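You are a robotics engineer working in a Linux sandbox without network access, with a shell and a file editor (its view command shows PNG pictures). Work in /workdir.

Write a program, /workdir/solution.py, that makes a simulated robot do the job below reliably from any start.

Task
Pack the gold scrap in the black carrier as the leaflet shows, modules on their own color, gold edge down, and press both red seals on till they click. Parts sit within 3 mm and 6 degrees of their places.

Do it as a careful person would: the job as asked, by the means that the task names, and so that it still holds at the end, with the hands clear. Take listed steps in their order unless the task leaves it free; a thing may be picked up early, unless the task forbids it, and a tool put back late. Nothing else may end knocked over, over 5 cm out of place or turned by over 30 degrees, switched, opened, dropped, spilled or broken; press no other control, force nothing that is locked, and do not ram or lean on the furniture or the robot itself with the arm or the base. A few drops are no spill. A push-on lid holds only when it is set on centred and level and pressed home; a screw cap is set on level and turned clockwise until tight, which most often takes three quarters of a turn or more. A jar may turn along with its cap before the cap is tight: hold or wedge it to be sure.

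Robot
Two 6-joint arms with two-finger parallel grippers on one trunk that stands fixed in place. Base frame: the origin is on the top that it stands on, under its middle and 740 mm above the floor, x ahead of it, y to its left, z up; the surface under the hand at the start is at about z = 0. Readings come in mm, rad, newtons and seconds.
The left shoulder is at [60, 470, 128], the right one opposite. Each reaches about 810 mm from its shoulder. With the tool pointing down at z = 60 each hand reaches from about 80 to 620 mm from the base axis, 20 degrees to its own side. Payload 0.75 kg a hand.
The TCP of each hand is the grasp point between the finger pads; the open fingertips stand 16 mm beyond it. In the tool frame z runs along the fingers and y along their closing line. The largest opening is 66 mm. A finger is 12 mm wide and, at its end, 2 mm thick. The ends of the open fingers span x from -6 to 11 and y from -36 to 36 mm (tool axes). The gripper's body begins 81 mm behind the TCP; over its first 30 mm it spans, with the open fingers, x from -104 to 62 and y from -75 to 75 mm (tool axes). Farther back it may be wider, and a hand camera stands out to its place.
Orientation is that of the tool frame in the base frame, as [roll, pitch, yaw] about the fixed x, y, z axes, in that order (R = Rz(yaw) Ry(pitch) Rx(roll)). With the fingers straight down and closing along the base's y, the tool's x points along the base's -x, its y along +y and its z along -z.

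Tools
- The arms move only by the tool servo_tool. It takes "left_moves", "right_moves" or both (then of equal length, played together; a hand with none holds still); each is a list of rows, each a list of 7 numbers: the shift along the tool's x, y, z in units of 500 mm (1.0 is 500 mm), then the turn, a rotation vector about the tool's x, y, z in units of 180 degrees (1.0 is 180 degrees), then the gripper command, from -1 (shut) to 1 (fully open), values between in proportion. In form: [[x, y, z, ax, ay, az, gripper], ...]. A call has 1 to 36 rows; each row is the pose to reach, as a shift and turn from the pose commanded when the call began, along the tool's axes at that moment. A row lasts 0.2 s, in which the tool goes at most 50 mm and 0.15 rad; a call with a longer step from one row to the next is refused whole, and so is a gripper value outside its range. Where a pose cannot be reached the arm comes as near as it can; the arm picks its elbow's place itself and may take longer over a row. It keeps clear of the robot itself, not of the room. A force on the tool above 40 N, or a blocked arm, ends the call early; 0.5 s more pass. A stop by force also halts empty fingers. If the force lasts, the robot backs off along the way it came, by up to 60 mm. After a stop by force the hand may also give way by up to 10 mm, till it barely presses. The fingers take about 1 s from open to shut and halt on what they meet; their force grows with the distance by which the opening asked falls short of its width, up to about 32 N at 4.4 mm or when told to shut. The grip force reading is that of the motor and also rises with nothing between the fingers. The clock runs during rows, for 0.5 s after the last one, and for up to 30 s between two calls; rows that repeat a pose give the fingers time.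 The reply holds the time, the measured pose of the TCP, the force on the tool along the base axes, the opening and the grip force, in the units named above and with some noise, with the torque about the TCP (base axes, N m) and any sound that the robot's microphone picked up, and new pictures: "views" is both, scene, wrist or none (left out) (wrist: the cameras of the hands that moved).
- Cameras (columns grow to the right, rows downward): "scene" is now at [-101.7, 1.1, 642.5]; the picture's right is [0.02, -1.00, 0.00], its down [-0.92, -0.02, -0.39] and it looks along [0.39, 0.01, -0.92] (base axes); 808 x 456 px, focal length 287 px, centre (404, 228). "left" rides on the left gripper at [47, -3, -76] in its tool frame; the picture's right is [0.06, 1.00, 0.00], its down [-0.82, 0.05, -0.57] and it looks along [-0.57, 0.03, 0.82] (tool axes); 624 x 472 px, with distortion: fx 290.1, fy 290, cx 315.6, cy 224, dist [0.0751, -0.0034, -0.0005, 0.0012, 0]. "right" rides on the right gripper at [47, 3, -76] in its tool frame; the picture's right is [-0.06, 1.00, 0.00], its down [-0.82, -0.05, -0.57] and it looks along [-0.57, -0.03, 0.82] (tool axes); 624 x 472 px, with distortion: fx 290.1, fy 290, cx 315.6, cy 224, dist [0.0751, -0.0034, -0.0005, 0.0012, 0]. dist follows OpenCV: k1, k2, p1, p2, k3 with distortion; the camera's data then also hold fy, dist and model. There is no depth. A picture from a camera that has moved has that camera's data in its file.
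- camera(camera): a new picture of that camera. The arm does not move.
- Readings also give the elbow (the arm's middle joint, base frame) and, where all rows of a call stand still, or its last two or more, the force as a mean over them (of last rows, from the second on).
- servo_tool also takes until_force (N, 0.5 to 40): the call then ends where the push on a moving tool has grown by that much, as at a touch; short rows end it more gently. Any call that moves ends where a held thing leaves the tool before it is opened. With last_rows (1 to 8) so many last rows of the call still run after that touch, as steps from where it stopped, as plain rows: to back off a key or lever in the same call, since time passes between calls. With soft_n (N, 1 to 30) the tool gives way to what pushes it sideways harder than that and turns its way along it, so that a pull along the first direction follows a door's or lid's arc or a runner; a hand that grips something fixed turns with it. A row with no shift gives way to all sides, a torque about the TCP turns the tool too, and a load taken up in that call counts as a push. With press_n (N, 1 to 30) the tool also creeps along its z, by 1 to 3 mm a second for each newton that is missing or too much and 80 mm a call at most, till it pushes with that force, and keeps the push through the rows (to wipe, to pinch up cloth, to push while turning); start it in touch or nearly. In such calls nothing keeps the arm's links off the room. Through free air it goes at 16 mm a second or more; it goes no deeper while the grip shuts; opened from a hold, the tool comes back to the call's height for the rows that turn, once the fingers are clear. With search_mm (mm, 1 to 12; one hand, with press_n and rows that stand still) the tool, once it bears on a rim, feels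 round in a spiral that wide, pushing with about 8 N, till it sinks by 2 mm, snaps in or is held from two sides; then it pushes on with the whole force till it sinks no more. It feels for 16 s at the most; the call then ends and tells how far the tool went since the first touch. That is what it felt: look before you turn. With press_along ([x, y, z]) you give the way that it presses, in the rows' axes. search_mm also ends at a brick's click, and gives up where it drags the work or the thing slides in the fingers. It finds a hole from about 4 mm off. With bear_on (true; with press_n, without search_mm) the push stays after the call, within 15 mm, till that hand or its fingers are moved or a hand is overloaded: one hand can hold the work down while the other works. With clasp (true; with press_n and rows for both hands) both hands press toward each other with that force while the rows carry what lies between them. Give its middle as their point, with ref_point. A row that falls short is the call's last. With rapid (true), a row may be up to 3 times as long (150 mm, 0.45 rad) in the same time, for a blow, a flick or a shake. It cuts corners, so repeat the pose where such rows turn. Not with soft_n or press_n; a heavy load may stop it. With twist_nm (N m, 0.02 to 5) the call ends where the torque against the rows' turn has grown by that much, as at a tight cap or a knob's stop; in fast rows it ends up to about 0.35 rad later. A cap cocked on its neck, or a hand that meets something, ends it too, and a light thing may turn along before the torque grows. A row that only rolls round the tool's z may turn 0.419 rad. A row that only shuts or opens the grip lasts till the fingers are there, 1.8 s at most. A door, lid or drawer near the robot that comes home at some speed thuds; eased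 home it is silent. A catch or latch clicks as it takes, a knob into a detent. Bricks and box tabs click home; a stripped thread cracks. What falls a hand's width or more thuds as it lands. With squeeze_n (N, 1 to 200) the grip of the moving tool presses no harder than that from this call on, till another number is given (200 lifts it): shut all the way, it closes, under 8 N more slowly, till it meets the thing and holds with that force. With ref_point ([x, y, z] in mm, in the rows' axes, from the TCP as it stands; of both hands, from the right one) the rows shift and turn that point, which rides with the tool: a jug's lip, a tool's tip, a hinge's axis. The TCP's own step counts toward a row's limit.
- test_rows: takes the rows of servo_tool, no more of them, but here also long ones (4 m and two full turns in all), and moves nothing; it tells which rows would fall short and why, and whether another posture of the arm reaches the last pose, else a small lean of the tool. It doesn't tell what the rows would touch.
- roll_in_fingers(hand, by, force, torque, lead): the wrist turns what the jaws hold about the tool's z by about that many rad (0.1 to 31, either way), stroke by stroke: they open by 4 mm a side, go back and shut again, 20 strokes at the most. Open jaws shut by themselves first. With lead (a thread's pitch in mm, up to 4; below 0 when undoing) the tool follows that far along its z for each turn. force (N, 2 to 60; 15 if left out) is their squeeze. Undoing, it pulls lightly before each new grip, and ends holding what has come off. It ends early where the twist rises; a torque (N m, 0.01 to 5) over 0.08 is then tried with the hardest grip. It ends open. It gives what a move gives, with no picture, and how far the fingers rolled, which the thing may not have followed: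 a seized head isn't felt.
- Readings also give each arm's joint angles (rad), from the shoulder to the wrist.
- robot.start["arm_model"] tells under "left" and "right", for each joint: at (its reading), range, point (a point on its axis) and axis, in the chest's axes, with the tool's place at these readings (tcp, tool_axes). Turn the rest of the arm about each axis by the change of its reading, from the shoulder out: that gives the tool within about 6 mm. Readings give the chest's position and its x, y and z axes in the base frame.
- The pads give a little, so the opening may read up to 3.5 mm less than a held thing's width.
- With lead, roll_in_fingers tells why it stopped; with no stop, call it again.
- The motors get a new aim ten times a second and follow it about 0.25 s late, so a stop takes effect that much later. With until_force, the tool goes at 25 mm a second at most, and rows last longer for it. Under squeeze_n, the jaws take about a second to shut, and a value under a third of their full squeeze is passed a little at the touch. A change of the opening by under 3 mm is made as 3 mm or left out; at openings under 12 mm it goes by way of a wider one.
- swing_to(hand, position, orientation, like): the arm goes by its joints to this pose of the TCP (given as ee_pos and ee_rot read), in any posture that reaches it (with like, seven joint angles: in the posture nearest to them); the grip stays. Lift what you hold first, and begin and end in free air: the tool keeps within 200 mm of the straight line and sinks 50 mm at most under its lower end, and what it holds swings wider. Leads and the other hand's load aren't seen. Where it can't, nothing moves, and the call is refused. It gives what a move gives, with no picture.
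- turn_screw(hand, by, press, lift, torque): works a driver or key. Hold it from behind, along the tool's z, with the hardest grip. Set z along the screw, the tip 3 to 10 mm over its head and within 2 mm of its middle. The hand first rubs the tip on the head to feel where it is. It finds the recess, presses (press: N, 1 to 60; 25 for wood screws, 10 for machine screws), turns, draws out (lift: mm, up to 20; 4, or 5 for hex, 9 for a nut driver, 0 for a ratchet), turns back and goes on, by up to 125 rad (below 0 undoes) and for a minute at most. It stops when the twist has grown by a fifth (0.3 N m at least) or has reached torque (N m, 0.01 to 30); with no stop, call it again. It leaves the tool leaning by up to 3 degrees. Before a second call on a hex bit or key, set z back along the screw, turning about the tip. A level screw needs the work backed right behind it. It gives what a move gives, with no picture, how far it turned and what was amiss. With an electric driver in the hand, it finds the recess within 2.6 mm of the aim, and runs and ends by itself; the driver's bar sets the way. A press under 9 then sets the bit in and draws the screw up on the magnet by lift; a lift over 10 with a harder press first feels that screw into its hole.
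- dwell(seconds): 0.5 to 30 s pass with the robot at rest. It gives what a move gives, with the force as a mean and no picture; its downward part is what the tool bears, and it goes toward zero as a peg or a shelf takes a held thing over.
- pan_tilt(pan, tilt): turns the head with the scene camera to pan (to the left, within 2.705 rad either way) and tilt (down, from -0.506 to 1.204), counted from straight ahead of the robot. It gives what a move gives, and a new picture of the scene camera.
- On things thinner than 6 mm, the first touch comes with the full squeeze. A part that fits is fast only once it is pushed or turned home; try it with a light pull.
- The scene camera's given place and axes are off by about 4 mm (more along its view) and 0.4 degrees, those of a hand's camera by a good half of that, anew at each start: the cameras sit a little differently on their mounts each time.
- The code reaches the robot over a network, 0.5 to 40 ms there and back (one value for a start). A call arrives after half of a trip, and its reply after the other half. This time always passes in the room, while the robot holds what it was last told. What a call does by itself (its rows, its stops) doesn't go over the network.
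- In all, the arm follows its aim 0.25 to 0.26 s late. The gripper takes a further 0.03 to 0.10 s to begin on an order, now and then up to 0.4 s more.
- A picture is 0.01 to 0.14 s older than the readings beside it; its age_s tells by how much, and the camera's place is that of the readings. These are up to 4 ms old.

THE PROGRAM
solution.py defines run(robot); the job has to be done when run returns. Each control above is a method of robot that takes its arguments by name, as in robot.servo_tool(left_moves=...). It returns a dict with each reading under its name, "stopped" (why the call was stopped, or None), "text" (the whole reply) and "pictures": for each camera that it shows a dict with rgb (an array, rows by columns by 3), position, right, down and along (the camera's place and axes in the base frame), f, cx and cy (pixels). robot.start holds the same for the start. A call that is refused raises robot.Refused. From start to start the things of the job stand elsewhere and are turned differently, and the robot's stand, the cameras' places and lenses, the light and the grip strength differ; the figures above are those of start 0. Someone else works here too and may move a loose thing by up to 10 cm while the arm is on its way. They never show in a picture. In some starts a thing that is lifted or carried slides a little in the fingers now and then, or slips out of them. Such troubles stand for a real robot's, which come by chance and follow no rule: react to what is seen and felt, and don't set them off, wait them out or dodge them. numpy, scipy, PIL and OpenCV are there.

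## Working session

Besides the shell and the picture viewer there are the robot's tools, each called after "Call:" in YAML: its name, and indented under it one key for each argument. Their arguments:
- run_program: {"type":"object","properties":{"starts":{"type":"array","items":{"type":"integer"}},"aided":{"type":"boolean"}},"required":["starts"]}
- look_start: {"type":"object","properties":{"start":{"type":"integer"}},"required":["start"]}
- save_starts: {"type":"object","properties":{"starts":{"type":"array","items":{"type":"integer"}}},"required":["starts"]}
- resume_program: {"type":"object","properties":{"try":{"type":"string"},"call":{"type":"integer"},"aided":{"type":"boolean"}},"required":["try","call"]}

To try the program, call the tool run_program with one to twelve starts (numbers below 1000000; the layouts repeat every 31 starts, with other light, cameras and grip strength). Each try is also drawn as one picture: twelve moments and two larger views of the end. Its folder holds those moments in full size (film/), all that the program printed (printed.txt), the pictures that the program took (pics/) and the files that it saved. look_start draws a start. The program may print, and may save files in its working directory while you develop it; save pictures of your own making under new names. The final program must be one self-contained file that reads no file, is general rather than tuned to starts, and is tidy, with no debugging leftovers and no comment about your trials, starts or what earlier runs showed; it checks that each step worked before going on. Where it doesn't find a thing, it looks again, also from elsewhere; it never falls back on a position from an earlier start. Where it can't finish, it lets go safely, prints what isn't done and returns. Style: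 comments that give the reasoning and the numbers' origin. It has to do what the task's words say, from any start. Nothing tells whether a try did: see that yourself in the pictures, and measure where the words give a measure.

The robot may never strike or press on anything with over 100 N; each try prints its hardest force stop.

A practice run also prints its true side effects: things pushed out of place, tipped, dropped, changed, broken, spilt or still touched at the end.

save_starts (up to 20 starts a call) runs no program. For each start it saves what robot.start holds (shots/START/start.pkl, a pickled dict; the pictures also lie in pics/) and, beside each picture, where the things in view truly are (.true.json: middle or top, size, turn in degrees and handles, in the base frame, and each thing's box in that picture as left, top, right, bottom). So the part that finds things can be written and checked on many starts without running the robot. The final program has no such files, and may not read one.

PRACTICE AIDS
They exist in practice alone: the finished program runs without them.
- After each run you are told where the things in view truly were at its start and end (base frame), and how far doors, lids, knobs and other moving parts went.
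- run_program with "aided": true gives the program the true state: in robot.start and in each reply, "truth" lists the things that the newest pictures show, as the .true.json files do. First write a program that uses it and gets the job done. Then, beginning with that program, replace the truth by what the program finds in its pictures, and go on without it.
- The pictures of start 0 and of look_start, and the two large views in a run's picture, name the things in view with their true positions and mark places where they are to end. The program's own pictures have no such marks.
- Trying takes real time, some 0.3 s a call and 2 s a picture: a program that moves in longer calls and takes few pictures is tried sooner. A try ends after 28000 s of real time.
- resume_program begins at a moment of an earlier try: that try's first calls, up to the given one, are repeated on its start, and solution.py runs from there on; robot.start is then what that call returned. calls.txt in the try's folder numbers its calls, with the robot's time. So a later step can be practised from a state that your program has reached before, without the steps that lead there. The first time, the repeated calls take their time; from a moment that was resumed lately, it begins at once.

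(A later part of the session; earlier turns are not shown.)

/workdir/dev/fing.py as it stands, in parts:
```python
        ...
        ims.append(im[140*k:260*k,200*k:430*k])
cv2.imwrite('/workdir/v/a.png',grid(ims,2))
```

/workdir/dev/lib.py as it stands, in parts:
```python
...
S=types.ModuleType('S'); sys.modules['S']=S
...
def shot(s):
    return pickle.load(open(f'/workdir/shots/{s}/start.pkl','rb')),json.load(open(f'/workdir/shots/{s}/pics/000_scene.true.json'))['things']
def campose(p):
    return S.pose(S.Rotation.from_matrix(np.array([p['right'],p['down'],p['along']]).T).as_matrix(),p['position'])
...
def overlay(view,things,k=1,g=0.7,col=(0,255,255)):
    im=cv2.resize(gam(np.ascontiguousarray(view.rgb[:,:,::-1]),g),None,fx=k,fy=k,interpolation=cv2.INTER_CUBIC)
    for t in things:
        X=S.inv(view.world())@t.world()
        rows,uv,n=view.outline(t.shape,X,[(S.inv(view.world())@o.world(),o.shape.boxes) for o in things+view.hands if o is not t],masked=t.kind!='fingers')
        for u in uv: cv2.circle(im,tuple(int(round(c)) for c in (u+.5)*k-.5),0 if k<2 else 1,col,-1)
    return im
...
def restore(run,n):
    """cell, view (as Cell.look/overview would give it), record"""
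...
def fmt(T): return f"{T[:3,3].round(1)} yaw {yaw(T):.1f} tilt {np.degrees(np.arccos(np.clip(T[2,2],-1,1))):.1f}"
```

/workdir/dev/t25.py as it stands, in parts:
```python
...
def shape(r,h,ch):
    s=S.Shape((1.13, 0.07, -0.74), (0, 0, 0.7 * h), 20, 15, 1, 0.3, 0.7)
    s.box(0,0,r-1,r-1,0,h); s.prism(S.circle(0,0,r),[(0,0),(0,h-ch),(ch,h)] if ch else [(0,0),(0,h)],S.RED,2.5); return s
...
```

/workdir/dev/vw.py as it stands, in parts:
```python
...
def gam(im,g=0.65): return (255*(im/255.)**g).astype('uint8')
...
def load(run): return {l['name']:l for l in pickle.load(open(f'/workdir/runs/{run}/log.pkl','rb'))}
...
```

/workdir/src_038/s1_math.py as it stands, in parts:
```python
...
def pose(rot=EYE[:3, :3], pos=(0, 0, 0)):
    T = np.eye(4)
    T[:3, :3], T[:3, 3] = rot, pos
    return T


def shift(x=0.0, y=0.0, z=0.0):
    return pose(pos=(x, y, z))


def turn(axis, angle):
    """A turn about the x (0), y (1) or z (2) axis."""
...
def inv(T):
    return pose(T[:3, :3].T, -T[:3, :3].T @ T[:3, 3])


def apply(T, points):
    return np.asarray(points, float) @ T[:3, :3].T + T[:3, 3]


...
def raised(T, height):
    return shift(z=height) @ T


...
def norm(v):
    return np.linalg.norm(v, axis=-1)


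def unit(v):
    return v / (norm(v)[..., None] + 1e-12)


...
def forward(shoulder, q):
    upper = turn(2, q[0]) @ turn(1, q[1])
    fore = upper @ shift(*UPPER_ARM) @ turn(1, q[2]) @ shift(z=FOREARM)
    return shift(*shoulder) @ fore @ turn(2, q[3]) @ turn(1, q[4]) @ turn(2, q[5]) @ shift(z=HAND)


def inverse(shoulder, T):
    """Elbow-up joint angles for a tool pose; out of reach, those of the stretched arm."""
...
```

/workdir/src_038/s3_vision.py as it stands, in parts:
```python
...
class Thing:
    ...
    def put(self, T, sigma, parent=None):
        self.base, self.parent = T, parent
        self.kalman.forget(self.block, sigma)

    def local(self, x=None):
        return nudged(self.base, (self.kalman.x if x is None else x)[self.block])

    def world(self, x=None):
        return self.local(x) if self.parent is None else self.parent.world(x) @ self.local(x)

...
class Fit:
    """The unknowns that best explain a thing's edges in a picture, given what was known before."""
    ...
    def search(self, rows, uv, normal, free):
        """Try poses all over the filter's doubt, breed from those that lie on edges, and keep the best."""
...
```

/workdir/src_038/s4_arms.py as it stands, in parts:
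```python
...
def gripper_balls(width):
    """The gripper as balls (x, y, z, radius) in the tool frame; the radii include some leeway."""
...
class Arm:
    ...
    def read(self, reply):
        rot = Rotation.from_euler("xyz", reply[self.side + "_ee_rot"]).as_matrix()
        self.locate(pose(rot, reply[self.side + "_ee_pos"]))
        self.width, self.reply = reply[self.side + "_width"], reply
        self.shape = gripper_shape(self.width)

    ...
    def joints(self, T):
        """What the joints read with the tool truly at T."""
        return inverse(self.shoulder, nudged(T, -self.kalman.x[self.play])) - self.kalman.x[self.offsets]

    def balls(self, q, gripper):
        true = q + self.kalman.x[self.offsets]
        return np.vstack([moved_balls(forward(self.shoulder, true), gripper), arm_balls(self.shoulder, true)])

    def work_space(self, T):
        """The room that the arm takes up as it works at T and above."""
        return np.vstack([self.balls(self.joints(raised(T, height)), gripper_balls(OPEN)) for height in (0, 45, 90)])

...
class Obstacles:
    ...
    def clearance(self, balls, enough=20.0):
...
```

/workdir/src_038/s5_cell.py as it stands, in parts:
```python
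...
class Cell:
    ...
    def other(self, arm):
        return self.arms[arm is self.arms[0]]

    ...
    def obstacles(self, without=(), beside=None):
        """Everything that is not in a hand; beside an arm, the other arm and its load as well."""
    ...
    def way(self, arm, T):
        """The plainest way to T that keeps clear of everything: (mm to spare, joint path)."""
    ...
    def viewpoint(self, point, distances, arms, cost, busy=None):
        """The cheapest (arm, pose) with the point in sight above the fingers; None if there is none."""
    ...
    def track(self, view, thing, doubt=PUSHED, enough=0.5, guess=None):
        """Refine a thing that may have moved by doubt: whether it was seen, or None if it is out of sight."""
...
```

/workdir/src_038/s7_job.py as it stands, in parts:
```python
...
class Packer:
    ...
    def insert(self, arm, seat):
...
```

```bash
cd /workdir && cat src/s1_math.py; cat dev/lib.py; cat dev/resume.py; cat dev/ed.py; cat dev/drop.py
```

```text
"""Pack the gold scrap: modules, chips, keeper bar, lid and seals, in the leaflet's order.

The arms' readings are off by millimetres and degrees while the seats leave
about 1 mm of play, so nothing is placed by the readings alone.  Edge models of
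the things are fitted to every picture, and one Kalman filter estimates both
where the things are and how far each joint's reading is off.

Units are mm, rad and N.  A pose is a 4x4 matrix.
"""
import contextlib
import copy
import functools
import itertools
import re

import cv2
import numpy as np
from scipy.ndimage import gaussian_filter, gaussian_filter1d, maximum_filter
from scipy.spatial.distance import cdist
from scipy.spatial.transform import Rotation

# ----------------------------------------------------------------------------
# Poses
# ----------------------------------------------------------------------------
EYE = np.eye(4)
UP = np.array([0.0, 0, 1])
DEG = np.pi / 180
CUBE = np.array(list(itertools.product((-1, 1), repeat=3)))


def pose(rot=EYE[:3, :3], pos=(0, 0, 0)):
    T = np.eye(4)
    T[:3, :3], T[:3, 3] = rot, pos
    return T


def shift(x=0.0, y=0.0, z=0.0):
    return pose(pos=(x, y, z))


def turn(axis, angle):
    """A turn about the x (0), y (1) or z (2) axis."""
    T = np.eye(4)
    i, j = (axis + 1) % 3, (axis + 2) % 3
    T[i, i] = T[j, j] = np.cos(angle)
    T[j, i] = np.sin(angle)
    T[i, j] = -T[j, i]
    return T


def inv(T):
    return pose(T[:3, :3].T, -T[:3, :3].T @ T[:3, 3])


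def apply(T, points):
    return np.asarray(points, float) @ T[:3, :3].T + T[:3, 3]


def apply_each(poses, points):
    return np.einsum("nij,kj->nki", poses[:, :3, :3], points) + poses[:, None, :3, 3]


def turned_about(rotations, points, places):
    """The poses with these rotations that bring these points to these places."""
    poses = np.tile(EYE, (len(rotations), 1, 1))
    poses[:, :3, :3], poses[:, :3, 3] = rotations.as_matrix(), places - rotations.apply(np.array(points))
    return poses


def rotvec(T):
    sine = np.array([T[2, 1] - T[1, 2], T[0, 2] - T[2, 0], T[1, 0] - T[0, 1]]) / 2
    angle = np.arctan2(norm(sine), (T[0, 0] + T[1, 1] + T[2, 2] - 1) / 2)
    return sine / np.sinc(angle / np.pi) if angle < 3 else Rotation.from_matrix(T[:3, :3]).as_rotvec()


def nudged(T, d):
    """T shifted by d[:3] and turned by d[3:] about its own origin, both in its parent's axes."""
    return pose(cv2.Rodrigues(np.array(d[3:], float))[0] @ T[:3, :3], T[:3, 3] + d[:3])


def gap(A, B):
    """The nudge that takes B to A."""
    return np.r_[A[:3, 3] - B[:3, 3], rotvec(A[:3, :3] @ B[:3, :3].T)]


def raised(T, height):
    return shift(z=height) @ T


def flattened(T):
    """T set level on the table."""
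    return shift(*T[:2, 3]) @ turn(2, np.arctan2(T[1, 0], T[0, 0]))


def norm(v):
    return np.linalg.norm(v, axis=-1)


def unit(v):
    return v / (norm(v)[..., None] + 1e-12)


def in_parts(function, items, size):
    """function(items), worked out part by part to save memory."""
    return np.concatenate([function(items[i:i + size]) for i in range(0, len(items), size)])


# ----------------------------------------------------------------------------
# Arm kinematics (link lengths and joint ranges as robot.start["arm_model"] gives them)
# ----------------------------------------------------------------------------
DOWN = turn(1, np.pi)               # fingers down, hand camera on the robot's side
UPPER_ARM = np.array([60.0, 0, 300])
FOREARM, HAND = 300.0, 199.74
JOINT_MIN = np.array([-3.0, -1.75, 0.45, -3.0, 0.25, -3.0])  # elbow and wrist are kept off
JOINT_MAX = np.array([3.0, 1.18, 3.05, 3.0, 2.15, 3.0])      # their singular, straight poses


def forward(shoulder, q):
    upper = turn(2, q[0]) @ turn(1, q[1])
    fore = upper @ shift(*UPPER_ARM) @ turn(1, q[2]) @ shift(z=FOREARM)
    return shift(*shoulder) @ fore @ turn(2, q[3]) @ turn(1, q[4]) @ turn(2, q[5]) @ shift(z=HAND)


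def inverse(shoulder, T):
    """Elbow-up joint angles for a tool pose; out of reach, those of the stretched arm."""
    wrist = T[:3, 3] - T[:3, 2] * HAND - shoulder
    upper, bend = norm(UPPER_ARM), np.arctan2(UPPER_ARM[0], UPPER_ARM[2])
    elbow = np.arccos(np.clip((wrist @ wrist - upper ** 2 - FOREARM ** 2) / (2 * upper * FOREARM), -1, 1))
    q0 = np.arctan2(wrist[1], wrist[0])
    q1 = (np.arctan2(norm(wrist[:2]), wrist[2]) - bend
          - np.arctan2(FOREARM * np.sin(elbow), upper + FOREARM * np.cos(elbow)))
    q2 = elbow + bend
    M = (turn(2, q0) @ turn(1, q1 + q2))[:3, :3].T @ T[:3, :3]
    return np.array([q0, q1, q2, np.arctan2(M[1, 2], M[0, 2]), np.arccos(np.clip(M[2, 2], -1, 1)),
                     np.arctan2(M[2, 1], -M[2, 0])])


"""loads the src parts as one module S, plus truth and drawing helpers"""
import glob,types,json,pickle,sys,time,numpy as np,cv2
sys.path.insert(0,'/workdir/dev')
from vw import *
np.set_printoptions(suppress=True,precision=2,linewidth=200)
S=types.ModuleType('S'); sys.modules['S']=S
for f in sorted(glob.glob('/workdir/src/s[0-9]*.py')): exec(compile(open(f).read(),f,'exec'),S.__dict__)
NAMES={'shipping carrier':'carrier','memory module':'module','large ceramic chip':'large chip','small ceramic chip':'small chip','keeper bar':'bar','carrier lid':'lid','press seal':'seal','packing leaflet':'leaflet'}
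def shot(s):
    return pickle.load(open(f'/workdir/shots/{s}/start.pkl','rb')),json.load(open(f'/workdir/shots/{s}/pics/000_scene.true.json'))['things']
def campose(p):
    return S.pose(S.Rotation.from_matrix(np.array([p['right'],p['down'],p['along']]).T).as_matrix(),p['position'])
def yaw(T): return np.degrees(np.arctan2(T[1,0],T[0,0]))
def overlay(view,things,k=1,g=0.7,col=(0,255,255)):
    im=cv2.resize(gam(np.ascontiguousarray(view.rgb[:,:,::-1]),g),None,fx=k,fy=k,interpolation=cv2.INTER_CUBIC)
    for t in things:
        X=S.inv(view.world())@t.world()
        rows,uv,n=view.outline(t.shape,X,[(S.inv(view.world())@o.world(),o.shape.boxes) for o in things+view.hands if o is not t],masked=t.kind!='fingers')
        for u in uv: cv2.circle(im,tuple(int(round(c)) for c in (u+.5)*k-.5),0 if k<2 else 1,col,-1)
    return im
class _U(pickle.Unpickler):
    def persistent_load(s,p):
        if p=='robot': return None
        k,n=p.split(' ',1)
        return getattr(S,n) if k=='class' else S.SHAPES.get(n)
def restore(run,n):
    """cell, view (as Cell.look/overview would give it), record"""
    d=_U(open(f'/workdir/runs/{run}'+f'/st{n:03d}.pkl','rb')).load(); c=d['cell']; [setattr(x,'shape',S.gripper_shape(x.width)) for x in c.arms]; [t.__dict__.setdefault('shunned',[]) for t in c.things]; p=d['pic']; p['rgb']=cv2.imdecode(p['rgb'],1)
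    if d['side']=='scene':
        C=S.camera_pose(p); v=S.View(p,lambda x=None:C@S.nudged(S.EYE,(c.kalman.x if x is None else x)[c.head_error]),c.head_error)
    else:
        a=d['arm']=c.arms[d['side']=='right']
        v=S.View(p,lambda x=None:a.world(x)@a.camera_mount(x),np.r_[a.unknowns(),a.mount_error],[c.other(a)]); v.mask_fingers(a.camera_mount(),max(a.width,0))
    return c,v,d
def fmt(T): return f"{T[:3,3].round(1)} yaw {yaw(T):.1f} tilt {np.degrees(np.arccos(np.clip(T[2,2],-1,1))):.1f}"

# ---- resume from a saved look ----
class _U(pickle.Unpickler):
    def persistent_load(s, p):
        if p == 'robot': return None
        k, n = p.split(' ', 1)
        return globals()[n] if k == 'class' else SHAPES.get(n)
def _resumed(robot, folder, look):
    d = _U(open(f'/workdir/runs/{folder}/st{look:03d}.pkl', 'rb')).load(); cell = d['cell']
    cell.robot = robot; _D['cell'] = cell; _D['n'] = look; _D['calls'] = d['call']
    for a in cell.arms: a.call = cell.call; a.reply = robot.start; a.shape = gripper_shape(a.width)
    p = Packer.__new__(Packer); p.cell, p.kalman, p.watchers, p.setbacks = cell, cell.kalman, [], 0
    p.steps = list(STEPS)[sum(t.packed for t in cell.things):]
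    return p
def _carry_on(p):
    cell = p.cell
    while p.steps:
        kind, seat = p.steps[0]
        goal = (cell.carrier.world() @ seat)[:3, 3]
        thing = min((t for t in cell.all(kind) if not t.packed), key=lambda t: (t.lost, norm(t.centre() - goal)))
        cell.clicked = False
        p.persist(p.pack, thing, seat)
        p.steps.pop(0)
    p.finish()
def sub(f,a,b):
    f='/workdir/src/'+f; s=open(f).read(); assert s.count(a)==1,(f,a,s.count(a)); open(f,'w').write(s.replace(a,b))
def between(f,a,b,new):
    f='/workdir/src/'+f; s=open(f).read(); i=s.index(a); j=s.index(b,i) if b else len(s); open(f,'w').write(s[:i]+new+s[j:])
# ---- dev: drop things on purpose, to practise the recovery
_PH = dict(phase=None, plan={}, rng=None)
_CHANCE = {'green module': 0.4, 'blue module': 0.4, 'large chip': 0.4, 'small chip': 0.4, 'bar': 0.5, 'lid': 0.6, 'seal': 0.6}
def _phase(cls, name, phase):
    f = getattr(cls, name)
    def g(s, *a, **k):
        old = _PH['phase']; _PH['phase'] = phase
        try: return f(s, *a, **k)
        finally: _PH['phase'] = old
    setattr(cls, name, g)
_phase(Packer, 'pick', 'lift'); _phase(Cell, 'travel', 'carry'); _phase(Packer, 'home_in', 'hover')
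_send = Arm.send
def _dsend(arm, aims, **o):
    t = arm.held
    if _PH['rng'] is None: _PH['rng'] = np.random.default_rng(int(abs(_D['cell'].arms[0].mount[:3, 3].sum() * 1e3 + _D['cell'].robot.start['left_ee_pos'][0] * 1e4)))
    R = _PH['rng']
    if t is not None and id(t) not in _PH['plan']: _PH['plan'][id(t)] = R.choice(['lift', 'carry', 'carry', 'hover']) if R.random() < _CHANCE[t.kind] else None
    if t is None or _PH['plan'][id(t)] != _PH['phase'] or _PH['phase'] is None or len(aims) < 5 or arm.opening > 0: return _send(arm, aims, **o)
    _PH['plan'][id(t)] = None; k = int(R.integers(2, len(aims))); aims = (list(aims) + [aims[-1]] * 3)[:k + 3]
    steps = [inv(arm.aim) @ T for T in aims]; wide = arm.width + 9
    rows = [[*(D[:3, 3] / 500), *(rotvec(D) / np.pi), -1 if i < k else min(1, 2 * wide / OPEN - 1)] for i, D in enumerate(steps)]
    arm.call("servo_tool", **{arm.side + "_moves": np.array(rows).tolist()}); arm.aim = forward(arm.shoulder, arm.q) if arm.reply['stopped'] else aims[-1]; arm.parked = False
    _send(arm, [arm.aim] * 1); _send(arm, [arm.aim] * 1)
    L('DROP', _name(t), _PH['phase'], k, _fmt(t.world()), arm.width)
    return 'dropped on purpose: left the tool'
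Arm.send = _dsend
_persist = Packer.persist
def _dpersist(s, step, *a):
    try: return _persist(s, step, *a)
    except Trouble:
        if step.__name__ != 'g' or len(a) != 2: raise
        L('GAVE UP', _name(a[0])); print('GAVE UP', a[0].kind); a[0].packed = True; s.finish()
        if any(x.held for x in s.cell.arms): raise
Packer.persist = _dpersist
```

```bash
cd /workdir && sed -n '478,503p' runs/041_start335/calls.txt | tr '\n' ';'; echo; python3 - <<'E'
import glob,json,sys
sys.path.insert(0,'dev')
from lib import *
calls=[l.split() for l in open('runs/041_start335/calls.txt') if l[0].isdigit()]
cam=[int(c[0]) for c in calls if c[3] in('camera','pan_tilt')]
fs=sorted(glob.glob('runs/041_start335/pics/*.json'))
fs=[f for f in fs if 'true' not in f]
print(len(cam),len(fs),fs[:5])
st,_=shot(25) if glob.glob('shots/25/start.pkl') else (None,None)
fs=[f for f in fs if not f.split('/')[-1].startswith('000')]
for n,f in zip(cam,fs):
    if 470<=n<=530:
        p=json.load(open(f)); C=campose(p)
        side=f.split('_')[-1][:-5]
        if side=='scene': continue
        rot=np.array([[0.06,1,0],[-0.82,0.05,-0.57],[-0.57,0.03,0.82]]) if side=='left' else np.array([[-0.06,1,0],[-0.82,-0.05,-0.57],[-0.57,-0.03,0.82]])
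        M=S.pose(S.Rotation.from_matrix(rot.T).as_matrix(),[47,-3 if side=='left' else 3,-76])
        T=C@S.inv(M); sh=np.array([60,470 if side=='left' else -470,128])
        print(n,f.split('/')[-1],T[:3,3].round(1),T[:3,2].round(2),S.inverse(sh,T).round(3))
E
grep -n -E "LID_TOP|POST_TOP|STUD_TOP|FLOOR|SLOT_TOP|^TIP" src/s2_shapes.py | head -20
```

```text
478 863.7 s camera;479 867.0 s servo_tool;480 867.0 s camera;481 867.0 s camera;482 869.3 s servo_tool;483 869.3 s camera;484 869.4 s camera;485 870.9 s servo_tool;486 872.0 s servo_tool;487 873.8 s servo_tool;488 874.9 s servo_tool;489 874.9 s camera;490 874.9 s camera;491 880.7 s servo_tool;492 882.2 s servo_tool;493 882.2 s camera;494 883.6 s servo_tool;495 886.1 s servo_tool;496 888.8 s servo_tool;497 889.7 s servo_tool;498 890.9 s servo_tool;499 892.6 s servo_tool;500 892.6 s camera;501 897.1 s servo_tool;502 901.0 s servo_tool;503 901.9 s swing_to;
374 377 ['runs/041_start335/pics/000_left.json', 'runs/041_start335/pics/000_right.json', 'runs/041_start335/pics/000_scene.json', 'runs/041_start335/pics/003_scene.json', 'runs/041_start335/pics/007_left.json']
474 428_right.json [ 223.4 -130.6   42.7] [ 0.05 -0.02 -1.  ] [ 1.15  0.23  1.93 -0.07  0.99 -1.83]
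475 430_right.json [ 223.6 -131.7   36. ] [ 0.06 -0.02 -1.  ] [ 1.15  0.24  1.94 -0.07  0.97 -1.83]
477 432_right.json [ 224.3 -131.3   37. ] [ 0.06 -0.03 -1.  ] [ 1.15  0.24  1.93 -0.07  0.97 -1.83]
478 434_right.json [ 224.  -131.6   36.9] [ 0.06 -0.03 -1.  ] [ 1.15  0.24  1.94 -0.08  0.97 -1.83]
480 436_right.json [ 224.1 -131.    35.8] [ 0.06 -0.03 -1.  ] [ 1.15  0.24  1.94 -0.08  0.97 -1.83]
481 438_right.json [ 224.  -130.5   38. ] [ 0.06 -0.03 -1.  ] [ 1.15  0.24  1.93 -0.08  0.98 -1.83]
483 440_right.json [ 225.2 -132.4   37.6] [ 0.05 -0.03 -1.  ] [ 1.15  0.24  1.93 -0.07  0.98 -1.84]
484 443_right.json [ 226.2 -130.8   27.3] [ 0.05 -0.03 -1.  ] [ 1.15  0.26  1.94 -0.07  0.95 -1.84]
489 448_right.json [ 226.7 -130.6   84.7] [ 0.06 -0.03 -1.  ] [ 1.15  0.17  1.85 -0.07  1.13 -1.84]
490 450_right.json [ 428.  -372.4   81.7] [-0.03  0.44 -0.9 ] [ 0.03  0.19  1.91  0.51  1.12 -1.86]
493 457_right.json [ 426.4 -365.9   78.7] [-0.03  0.46 -0.89] [ 0.04  0.19  1.92  0.54  1.11 -1.88]
500 460_right.json [193.2 -51.3  75.4] [ 0.06 -0.03 -1.  ] [ 1.29  0.36  1.59 -0.07  1.2   1.45]
509 462_right.json [194.6 -52.2  43.9] [ 0.04 -0.01 -1.  ] [ 1.28  0.4   1.65 -0.05  1.1   1.43]
510 464_right.json [195.8 -49.7  38.9] [ 0.04 -0.01 -1.  ] [ 1.28  0.41  1.64 -0.05  1.08  1.44]
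512 466_right.json [196.9 -49.7  33.4] [ 0.04 -0.01 -1.  ] [ 1.27  0.42  1.65 -0.05  1.06  1.43]
513 470_right.json [195.5 -50.9  29.6] [ 0.04 -0.01 -1.  ] [ 1.28  0.43  1.66 -0.05  1.06  1.43]
519 475_right.json [195.6 -53.2  84.4] [ 0.04 -0.03 -1.  ] [ 1.28  0.35  1.58 -0.05  1.23  1.43]
520 478_right.json [ 416.7 -483.9   94.7] [ 0.01  0.11 -0.99] [-0.1   0.09  1.93  0.13  1.13 -1.67]
522 485_right.json [ 415.7 -481.4   91.6] [ 0.01  0.12 -0.99] [-0.1   0.09  1.93  0.14  1.13 -1.69]
523 488_right.json [ 180.2 -123.1   85.8] [ 0.26 -0.03 -0.96] [ 1.38  0.12  1.94 -0.3   1.08  1.65]
528 490_right.json [ 176.6 -122.    53.8] [ 0.28 -0.03 -0.96] [ 1.4   0.17  1.99 -0.35  0.99  1.72]
529 492_right.json [ 176.7 -120.6   47.5] [ 0.29 -0.03 -0.96] [ 1.41  0.19  2.   -0.36  0.96  1.73]
97:FLOOR = 8.0
99:SLOT_TOP = 26.0
103:BAR_X, HOLE_X, POST_TOP = -50.0, 63.0, 52.0
104:STUD_X, STUD_TOP, SEAL_SEAT = 152.0, 24.5, 13.2
109:LID_TOP, HANDLE_TOP, TAB_TOP = 56.0, 74.0, 4.0
110:RACK_Y, RACK_FLOOR = -65.0 + 26 * np.arange(6), 8.0
119:    s = Shape((-0.10, 0.21, -0.76), (0, 0, FLOOR), 250, 190, 360, 0.06)
120:    s.box(0, 0, 168, 84, 0, FLOOR)
121:    s.prism(rectangle(0, 0, 168, 84), rounded(0, FLOOR, 2.0), DARK, 6)
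123:        s.patch(rectangle(x, 0, 6.05, 50), FLOOR, GREEN if i < 3 else BLUE, 4)
125:        s.box(BAR_X, side * 63.5, 62, 7.5, FLOOR, SLOT_TOP)
126:        s.box(BAR_X + side * HOLE_X, 0, 3, 3, FLOOR, POST_TOP)
127:        s.box(side * STUD_X, 0, 4, 4, FLOOR, STUD_TOP)
130:            s.box(x, side * PAD_Y, half - 6, half - 6, FLOOR, PAD_TOP)
133:                s.box(cx, cy, 4.75, 4.75, FLOOR, GUIDE_TOP)
139:    s = Shape((0.05, -0.02, -0.7), (0, 0, RACK_FLOOR), 150, 105, 180, 0.1)
140:    s.box(0, 0, 72, 79, 0, RACK_FLOOR)
141:    s.prism(rectangle(0, 0, 72, 79), [(0, 0), (0, RACK_FLOOR)], DARK, 8)
143:        s.box(side * 55, 0, 6, 79, RACK_FLOOR, 20)
145:        s.prism(rectangle(0, y, MODULE_HALF, 1.3), [(0, RACK_FLOOR), (0, RACK_FLOOR + MODULE_HEIGHT)], DARK, 8)
```

```bash
cd /workdir && python3 - <<'E'
import glob,json,sys
sys.path.insert(0,'dev')
from lib import *
calls=[l.split() for l in open('runs/041_start335/calls.txt') if l[0].isdigit()]
cam=[int(c[0]) for c in calls if c[3] in('camera','pan_tilt')]
fs=sorted([f for f in glob.glob('runs/041_start335/pics/*.json') if 'true' not in f],key=lambda f:int(f.split('/')[-1].split('_')[0]))
fs=[f for f in fs if not f.split('/')[-1].startswith('000')]
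for n,f in zip(cam,fs):
    if 485<=n<=535:
        p=json.load(open(f)); C=campose(p)
        side=f.split('_')[-1][:-5]
        if side=='scene': continue
        rot=np.array([[0.06,1,0],[-0.82,0.05,-0.57],[-0.57,0.03,0.82]]) if side=='left' else np.array([[-0.06,1,0],[-0.82,-0.05,-0.57],[-0.57,-0.03,0.82]])
        M=S.pose(S.Rotation.from_matrix(rot.T).as_matrix(),[47,-3 if side=='left' else 3,-76])
        T=C@S.inv(M); sh=np.array([60,470 if side=='left' else -470,128])
        print(n,f.split('/')[-1],T[:3,3].round(1),T[:3,2].round(2),S.inverse(sh,T).round(3))
E
```

```text
489 532_left.json [354.3  -7.5 130.9] [-0.1  -0.72 -0.68] [-0.81  0.43  1.51 -0.88  0.84  1.35]
490 533_right.json [ 321.4 -106.2  112.5] [ 0.41 -0.06 -0.91] [ 1.12  0.26  1.68 -0.46  1.11 -1.72]
493 536_left.json [240.9 261.7 130.4] [-0.64 -0.06 -0.77] [-0.57  0.13  1.91 -0.41  1.68 -0.55]
500 543_left.json [238.6 264.5 128.7] [-0.64 -0.05 -0.77] [-0.57  0.12  1.92 -0.4   1.68 -0.55]
509 553_right.json [  25.4 -108.9   94.6] [ 0.67  0.31 -0.67] [ 2.08  0.16  2.08 -0.92  1.19  2.18]
510 554_left.json [ 264.3 -103.4  113.4] [ 0.6  -0.08 -0.79] [-1.42  0.85  0.76  0.64  1.38  1.78]
512 556_right.json [  25.5 -109.2   94.1] [ 0.67  0.31 -0.67] [ 2.08  0.16  2.08 -0.92  1.19  2.18]
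513 557_left.json [ 266.4 -104.7   94.8] [ 0.56 -0.08 -0.82] [-1.4   0.86  0.77  0.59  1.34  1.77]
519 564_right.json [  25.5 -110.2   92.9] [ 0.67  0.31 -0.67] [ 2.09  0.17  2.08 -0.92  1.19  2.18]
520 565_left.json [ 267.9 -104.7  103.1] [ 0.56 -0.1  -0.82] [-1.4   0.84  0.8   0.59  1.32  1.76]
522 567_right.json [  25.6 -110.3   92.7] [ 0.67  0.31 -0.67] [ 2.09  0.17  2.08 -0.92  1.19  2.18]
523 568_left.json [ 267.9 -103.8  103.3] [ 0.56 -0.1  -0.82] [-1.4   0.83  0.79  0.58  1.33  1.76]
528 573_right.json [  25.4 -110.1   92.5] [ 0.67  0.31 -0.67] [ 2.09  0.17  2.08 -0.92  1.19  2.18]
529 574_left.json [ 267.7 -103.1  101.7] [ 0.56 -0.09 -0.82] [-1.4   0.84  0.79  0.58  1.33  1.76]
531 576_right.json [  25.4 -110.1   92.4] [ 0.67  0.31 -0.67] [ 2.09  0.17  2.08 -0.92  1.19  2.18]
532 577_left.json [ 268.5 -106.3   98.3] [ 0.57 -0.11 -0.82] [-1.4   0.84  0.81  0.6   1.3   1.74]
535 580_right.json [  25.4 -110.    92.3] [ 0.67  0.31 -0.67] [ 2.09  0.17  2.08 -0.92  1.19  2.18]
```

```bash
cd /workdir && cat > /tmp/t1.py <<'E'
import sys
sys.path.insert(0,'/workdir/dev')
from lib import *
c,v,d=restore('046_start335',61)
arm=d['arm']; other=c.other(arm); thing=arm.held
seat=S.shift(-60,0,8)@S.turn(2,-np.pi/2); goal=c.carrier.world()@seat
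point=S.apply(goal,thing.shape.boxes[:1,:3])[0]
def cost(camera):
    ray=camera[:3,3]-point
    facing=abs(S.unit(ray)@goal[:3,1])
    return S.norm(ray)/100+6*(1-facing) if facing>0.55 else np.inf
t=time.time()
found=c.viewpoint(point,(220,270,320,370),[other],cost,arm.work_space(goal@S.inv(thing.local())))
print(found and fmt(found[1]),time.time()-t)
if found:
    print(other.joints(found[1]),other.q, c.way(*found)[0],time.time()-t)
E
python3 /tmp/t1.py; ls runs | sed 's/_start.*//' | sort | uniq -c | tail -25 | tr '\n' ' '; for f in runs/03[0-8]*/log.txt; do python3 - "$f" <<'E'
import sys,re
f=sys.argv[1]; L=open(f).read().split('\n'); out=[]
for i,l in enumerate(L):
    m=re.search(r'insert (\w+) \[ *(-?\d+)\. +0\. +8\.\] yaw -?90',l)
    if m:
        looks=[x for x in L[i+1:i+14] if ' look ' in x][:2]
        if looks and looks[0].split()[-1]==m.group(1): out.append(m.group(2))
if out: print(f,out)
E
done
```

```text
[238.3 -70.5 103.7] yaw 160.0 tilt 135.0 0.040041446685791016
[-1.46  0.57  1.35  0.81  1.   -1.55] [ 0.3  -0.55  1.98  0.    1.72 -0.  ] -1.1091479079089446 6.783463001251221
      6 022       6 023      12 024       1 025       1 026       1 027      12 028       1 029       1 030       1 031      12 032      12 033      12 034       8 035       1 036       8 037      12 038      12 039       9 040      10 041       1 042       1 043       1 044       1 045       1 046 Traceback (most recent call last):
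  File "<stdin>", line 2, in <module>
FileNotFoundError: [Errno 2] No such file or directory: 'runs/03[0-8]*/log.txt'
```

```bash
cd /workdir && cat > /tmp/t2.py <<'E'
import sys
sys.path.insert(0,'/workdir/dev')
from lib import *
c,v,d=restore('046_start335',69)
thing=[t for t in c.things if t.kind=='green module'][0]
c.track(v,c.carrier,S.PUSHED,0.6)
seat=S.shift(-60,0,8)@S.turn(2,-np.pi/2)
height=18; tip, lean = np.arcsin(height / 2 / thing.shape.boxes[0, 3]), min(0.1, 3 / thing.shape.extent)
doubt = np.array([1.5, 1.5, 2.5, lean, lean, 0.03]); ims=[]
for T in [seat,S.raised(seat,height)]+[S.raised(seat,height/2)@S.turn(1,s*tip) for s in(-1,1)]:
    thing.put(T,doubt,c.carrier); f=S.Fit(c.kalman,v,thing,c.things); print(f.hits,f.expected,round(f.evidence,2),round(f.surprise,2),fmt(thing.local(f.x)))
    ims.append(overlay(v,[thing],1))
cv2.imwrite('/workdir/v/a.png',np.vstack([np.hstack([gam(np.ascontiguousarray(v.rgb[:,:,::-1]),0.7),ims[0]]),np.hstack(ims[2:4])]))
print([ (o['centre'],o['tilt']) for o in d['truth'] if 'module' in o['name']] if isinstance(d['truth'],list) else '')
E
python3 /tmp/t2.py
```

```text
38 62 1.85 0.64 [-60.2   0.7   8.2] yaw -89.8 tilt 1.0
37 62 1.21 1.41 [-60.1   1.6  26.2] yaw -90.0 tilt 2.5
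41 62 1.48 1.12 [-60.2  -1.2  18.1] yaw -90.0 tilt 6.1
18 62 -0.51 1.62 [-61.    0.5  15.8] yaw -88.1 tilt 9.5
[([382.0, -115.0, 23.0], 0), ([343.0, -109.0, 32.0], 8), ([363.0, -111.0, 23.0], 0), ([285.0, -435.0, 23.0], 0), ([285.0, -305.0, 23.0], 0), ([285.0, -383.0, 23.0], 0)]
```

View /workdir/v/a.png

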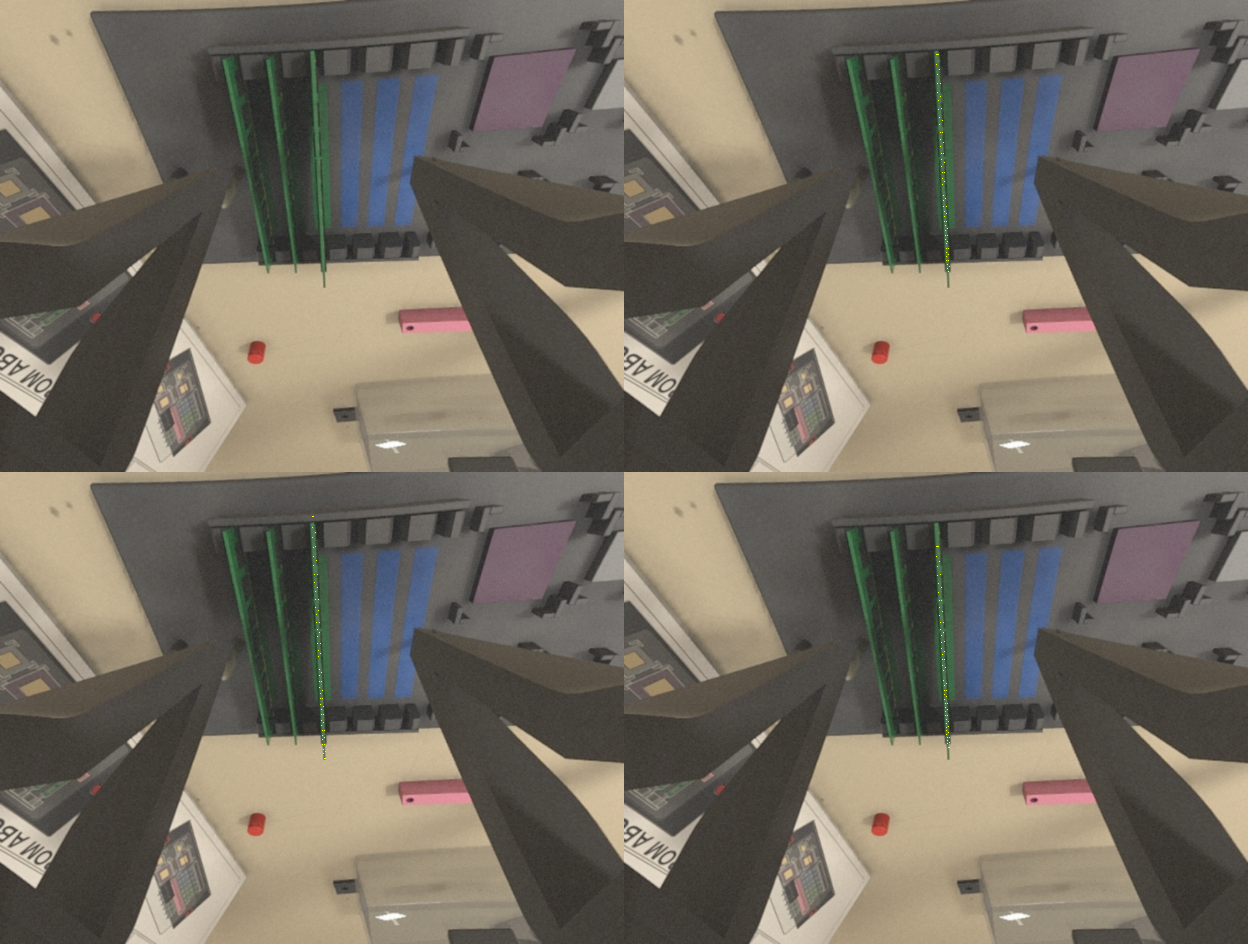

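```bash
cd /workdir && cat >> /tmp/t1.py <<'E'
T=found[1]; sp,path=c.way(other,T)
g=S.gripper_balls(66); ob=c.obstacles(beside=other); ob0=c.obstacles()
P=[other.q]+path
for p,q in zip(P,P[1:]):
    print([ (round(ob.clearance(other.balls(x,g))),round(ob0.clearance(other.balls(x,g)))) for x in np.linspace(p,q,12)], S.forward(other.shoulder,q)[:3,3].round())
print(fmt(arm.world()))
E
python3 /tmp/t1.py; cat src/s3b_hunt.py | sed -n 1,171p
```

```text
[238.3 -70.5 103.7] yaw 160.0 tilt 135.0 0.03912186622619629
[-1.46  0.57  1.35  0.81  1.   -1.55] [ 0.3  -0.55  1.98  0.    1.72 -0.  ] -1.1091479079089446 6.673568964004517
[(20, 20), (20, 20), (20, 20), (20, 20), (20, 20), (20, 20), (20, 20), (20, 20), (20, 20), (20, 20), (20, 20), (20, 20)] [268. 425. 263.]
[(20, 20), (20, 20), (20, 20), (20, 20), (20, 20), (20, 20), (20, 20), (20, 20), (20, 20), (20, 20), (19, 20), (16, 16)] [240. -71. 120.]
[(16, 16), (16, 16), (16, 16), (16, 16), (16, 16), (16, 16), (16, 16), (16, 16), (16, 16), (16, 16), (16, 16), (16, 16)] [240. -71.  99.]
[ 336.5 -136.3  104.6] yaw -97.9 tilt 177.1


class Hunt:
    """The search, in several pictures at once, for a thing that may have fallen and may lie anyhow."""
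    CELL, SIZE = 4.0, np.array([71, 71, 24])        # a grid over 28 x 28 x 9 cm

    def __init__(self, thing, others, middle, fallen):
        self.thing, self.shape, self.others, self.views = thing, thing.shape, others, []
        self.twins = twins(thing, others)
        # The least height of its upright axis.  An untouched chip may lean on its block, but only a fall
        # turns a thing over, and a module cannot come to rest on its top edge.
        after_fall = -0.7 if thing.kind in MODULES else -1.1
        self.least_upright = 0.8 if thing.kind == "lid" else after_fall if fallen else 0.5
        self.corner = np.r_[middle[:2] - self.CELL * (self.SIZE[:2] // 2), max(0, middle[2] - 25)]
        self.cells = self.corner + self.CELL * np.indices(self.SIZE).reshape(3, -1).T
        self.colour = np.zeros(len(self.cells))     # for each cell, the pictures' votes that the thing is there
        self.random = np.random.default_rng(0)
        self.rows = self.shape.samples[::len(self.shape.samples) // 350 + 1]
        self.aspects = unit(self.random.normal(size=(200, 3)))      # from each, the body hides some of its edges
        self.exposed = ~np.array([hidden(self.rows[:, :3], 1e3 * way, self.shape.boxes, -0.4) for way in self.aspects])

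    def cell(self, points):
        index = np.clip(np.round((points - self.corner) / self.CELL).astype(int), 0, self.SIZE - 1)
        return index @ (self.SIZE[1] * self.SIZE[2], self.SIZE[2], 1)

    def add(self, view):
        """Take in a picture.  It has no vote where known things hide a cell or account for the colour."""
        eye, seen = view.world()[:3, 3], np.ones(len(self.cells), bool)
        for other in self.others:
            back = inv(other.world())
            seen &= ~in_parts(lambda cells: hidden(cells, apply(back, eye), other.shape.boxes, -0.5),
                              apply(back, self.cells), 2000)
        stripes = [(t.world(), np.array([SLOT_X[1 + 3 * MODULES.index(self.thing.kind)], 0, FLOOR, 27, 51, 0]))
                   for t in self.others if t.kind == "carrier" and self.thing.kind in MODULES]
        unclaimed = view.without(bodies(self.twins) + stripes).free
        likeness = [view.likeness(view.logs(0.7), colour, self.shape.spread) for colour in self.shape.core_colours]
        likeness = cv2.GaussianBlur(np.max(likeness, 0), (0, 0), 2)
        uv = view.project(apply(inv(view.world()), self.cells))
        self.colour += seen * view.sample((np.minimum(2 * likeness, 1) - 0.4) * unclaimed, uv, cv2.BORDER_CONSTANT)
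        self.views.append((view, seen))

    def densest(self):
        """The place, low over the table, with the most of the thing's colour; None if there is hardly any."""
        votes = gaussian_filter(np.maximum(self.colour, 0).reshape(self.SIZE), 1.5).ravel()
        votes *= self.cells[:, 2] < self.corner[2] + 30
        return self.cells[votes.argmax()] if votes.max() > 0.2 * len(self.views) else None

    def colour_merit(self, poses):
        return self.colour[self.cell(apply_each(poses, self.shape.core))].mean(1) / len(self.views)

    def gold_merit(self, poses):
        """A module's outline is the same upside down: how much more golden its contacts are than its top."""
        total = np.zeros(len(poses))
        for view, _ in self.views if self.thing.kind in MODULES else ():
            low, high = (view.project(apply_each(inv(view.world()) @ poses, np.linspace((-55, 0, z), (55, 0, z), 6)))
                         for z in (3, MODULE_HEIGHT - 3))
            excess = (view.sample(view.logs(0.7), low) - view.sample(view.logs(0.7), high)) @ GOLD
            total += np.clip(excess / 0.4, -1, 1).mean(1)
        return total / len(self.views)

    def edge_merit(self, poses, blur):
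        """How much of the outline, in each of these poses, lies on edges in the pictures."""
        rows, total = self.rows, np.zeros(len(poses))
        line = rows[:, 18].astype(int)
        weight = np.bincount(line)[line] ** -0.5
        for view, seen in self.views:
            back, logs = inv(view.world()), view.logs(blur)
            eyes = np.einsum("nji,nj->ni", poses[:, :3, :3], view.world()[:3, 3] - poses[:, :3, 3])
            first, second = (eyes @ rows[:, i:i + 3].T > (rows[:, :3] * rows[:, i:i + 3]).sum(1) for i in (6, 9))
            exposed = self.exposed[(eyes @ self.aspects.T).argmax(1)]
            n, k = ((first != second) & exposed & in_stance(rows, poses)).nonzero()
            points, along, out = (np.einsum("nij,nj->ni", poses[n, :3, :3], rows[k, i:i + 3]) for i in (0, 3, 12))
            points += poses[n, :3, 3]
            uv = view.project(apply(back, points))
            along, out = (view.project(apply(back, points + 0.05 * d)) - uv for d in (along, out))
            normal = unit(np.c_[along[:, 1], -along[:, 0]])
            step = 1.5 * blur * normal * np.sign((out * normal).sum(1))[:, None]
            fall = ((view.sample(logs, uv - step) - view.sample(logs, uv + step)) * rows[k, 15:18]).sum(1)
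            shows = seen[self.cell(points)] * view.sample(view.free, uv, cv2.BORDER_CONSTANT)
            total += np.bincount(n, (np.clip(fall / 0.3, 0, 1) - CHANCE) * shows * weight[k], len(poses))
        return total / len(self.views)

    def possible(self, poses):
        """Whether these poses keep the thing above the table and out of its twins."""
        box = self.shape.boxes[0]
        lowest = apply_each(poses, box[:3] + box[3:] * CUBE)[..., 2].min(1)
        allowed = (lowest > -5) & (poses[:, 2, 2] > self.least_upright)
        for twin in self.twins:
            core = apply_each(inv(twin.world()) @ poses, self.shape.core)
            allowed &= (abs(core - box[:3]) < box[3:] + 2).all(2).mean(1) < 0.3
        return allowed

    def mutated(self, poses, sigma, leaps=0.0):
        """Shifted and turned by about sigma mm; a share of them leap to where they look much alike."""
        count, random = len(poses), self.random
        box = self.shape.boxes[int(self.thing.kind == "lid")]       # the lid turns about its handle
        lever = np.sqrt((box[3:] ** 2).sum() - box[3:] ** 2)
        d = sigma * random.normal(size=(count, 6)) * (random.random((count, 6)) < 0.6) / np.r_[1, 1, 1, lever]
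        leap = random.random(count) < leaps
        d[leap, 0] += PITCH * random.integers(-1, 2, leap.sum()) * (self.thing.kind in MODULES)
        d[leap, 3] += np.pi * random.choice([0, 0, 1, 1, 0.5, -0.5, 0.2, -0.2], leap.sum())
        return poses @ turned_about(Rotation.from_rotvec(d[:, 3:]), box[:3], box[:3] + d[:, :3])

    def evolve(self, poses, merit, sigma, children, keep, leaps=0.0):
        """Each pose gives way to its best mutation; the best of these are kept, but no two alike."""
        brood = np.concatenate([poses] + [self.mutated(poses, sigma, leaps) for _ in range(children)])
        scores = in_parts(lambda P: np.where(self.possible(P), merit(P), -np.inf), brood, 500).reshape(children + 1, -1)
        poses = brood.reshape(children + 1, -1, 4, 4)[scores.argmax(0), np.arange(len(poses))]
        order = np.argsort(-scores.max(0))[:np.isfinite(scores.max(0)).sum()]
        marks = apply_each(poses[order], [(0, 0, 0), (0, 0, 20), (self.shape.extent * (self.shape.period > 90), 0, 0)])
        return poses[order[np.sort(np.unique(np.round(marks / 7), axis=0, return_index=True)[1])[:keep]]]

    def search(self, last):
        """The likeliest poses: from where the colour is, or from under its last pose, to where the edges fit."""
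        count, random, core = 100000, self.random, self.shape.core
        odds = np.maximum(self.colour, 0.01) ** 4
        poses = turned_about(Rotation.random(count, random), core[random.integers(0, len(core), count)],
                             self.cells[random.choice(len(odds), count, p=odds / odds.sum())])
        for sigma, children, keep in ((0, 0, 5000), (6, 12, 2500), (3, 12, 1200)):
            poses = self.evolve(poses, self.colour_merit, sigma, children, keep)
        below = np.array([raised(flattened(last), height) for height in np.linspace(0, 40, 1500)])
        poses = np.concatenate([poses, self.mutated(below, 7)])
        # Ever sharper pictures, smaller steps and fewer survivors.
        for blur, sigma, children, keep in ((3, 4, 6, 600), (3, 3, 12, 300), (2.2, 2.5, 20, 150),
                                            (1.6, 2, 30, 80), (1.6, 1.4, 40, 40), (1.1, 1, 60, 20),
                                            (1.1, 0.6, 80, 10), (0.8, 0.4, 100, 4)):
            poses = self.evolve(poses, lambda P: self.edge_merit(P, blur) + 4 * self.colour_merit(P)
                                + 3 * self.gold_merit(P), sigma, children, keep, 0.3)
        return poses

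    def refined(self, kalman, T, doubt):
        """(evidence, share of its outline that is found, pose, filter) of a fit to all the pictures."""
        trial, fits = Filter(kalman), []
        trial.forget(self.thing.block, doubt)
        self.thing.base, self.thing.parent = T, None
        for view, _ in self.views:
            fits.append(Fit(trial, view, self.thing, self.others))
            trial.accept(fits[-1])
        share = sum(fit.hits for fit in fits) / (sum(fit.expected for fit in fits) + 30)
        T = self.thing.local(trial.x)
        evidence = np.mean([fit.evidence - fit.surprise / 10 for fit in fits]) + 2 * self.gold_merit(T[None])[0]
        return evidence, share, T, trial

    def settled(self, T):
        """A pose that is level, or on the table, as far as the cameras can tell is made exactly so; its doubt."""
        if self.thing.kind == "bar" and T[2, 2] < 0:        # it is the same upside down
            T = T @ shift(z=BAR_HEIGHT) @ turn(0, np.pi)
        if self.shape.period == 1:      # a round one: any side of it may be called the lowest
            T = T @ turn(2, np.arctan2(T[2, 1], T[2, 0]))
        box, axis = self.shape.boxes[0], abs(T[2, :3]).argmax()
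        upward = T[:3, axis] * np.sign(T[2, axis])
        level = turned_about(Rotation.from_rotvec([np.cross(upward, UP)]), *[apply(T, box[:3])] * 2)[0] @ T
        corners = box[:3] + box[3:] * CUBE
        if abs(apply(level, corners) - apply(T, corners))[:, 2].max() > 2:
            return T, ASKEW
        lowest = apply(level, self.shape.surface())[:, 2].min()
        if lowest < 2.5:
            return raised(level, -lowest), np.minimum(ASKEW, RESTING)
        return level, np.minimum(ASKEW, LEVEL)

    def conclude(self, kalman, last):
        """Place the thing where the pictures agree on it; whether they do."""
        evidence, share, T, _ = max((self.refined(kalman, T, ASKEW) for T in self.search(last)), key=lambda r: r[0])
        if share + evidence / 10 < 0.63:        # a wrong pose finds up to half of its outline, on faint edges
            self.thing.put(last, ASKEW)
            return False
        trial = self.refined(kalman, *self.settled(T))[3]
        kalman.x, kalman.P = trial.x, trial.P
        return True
```

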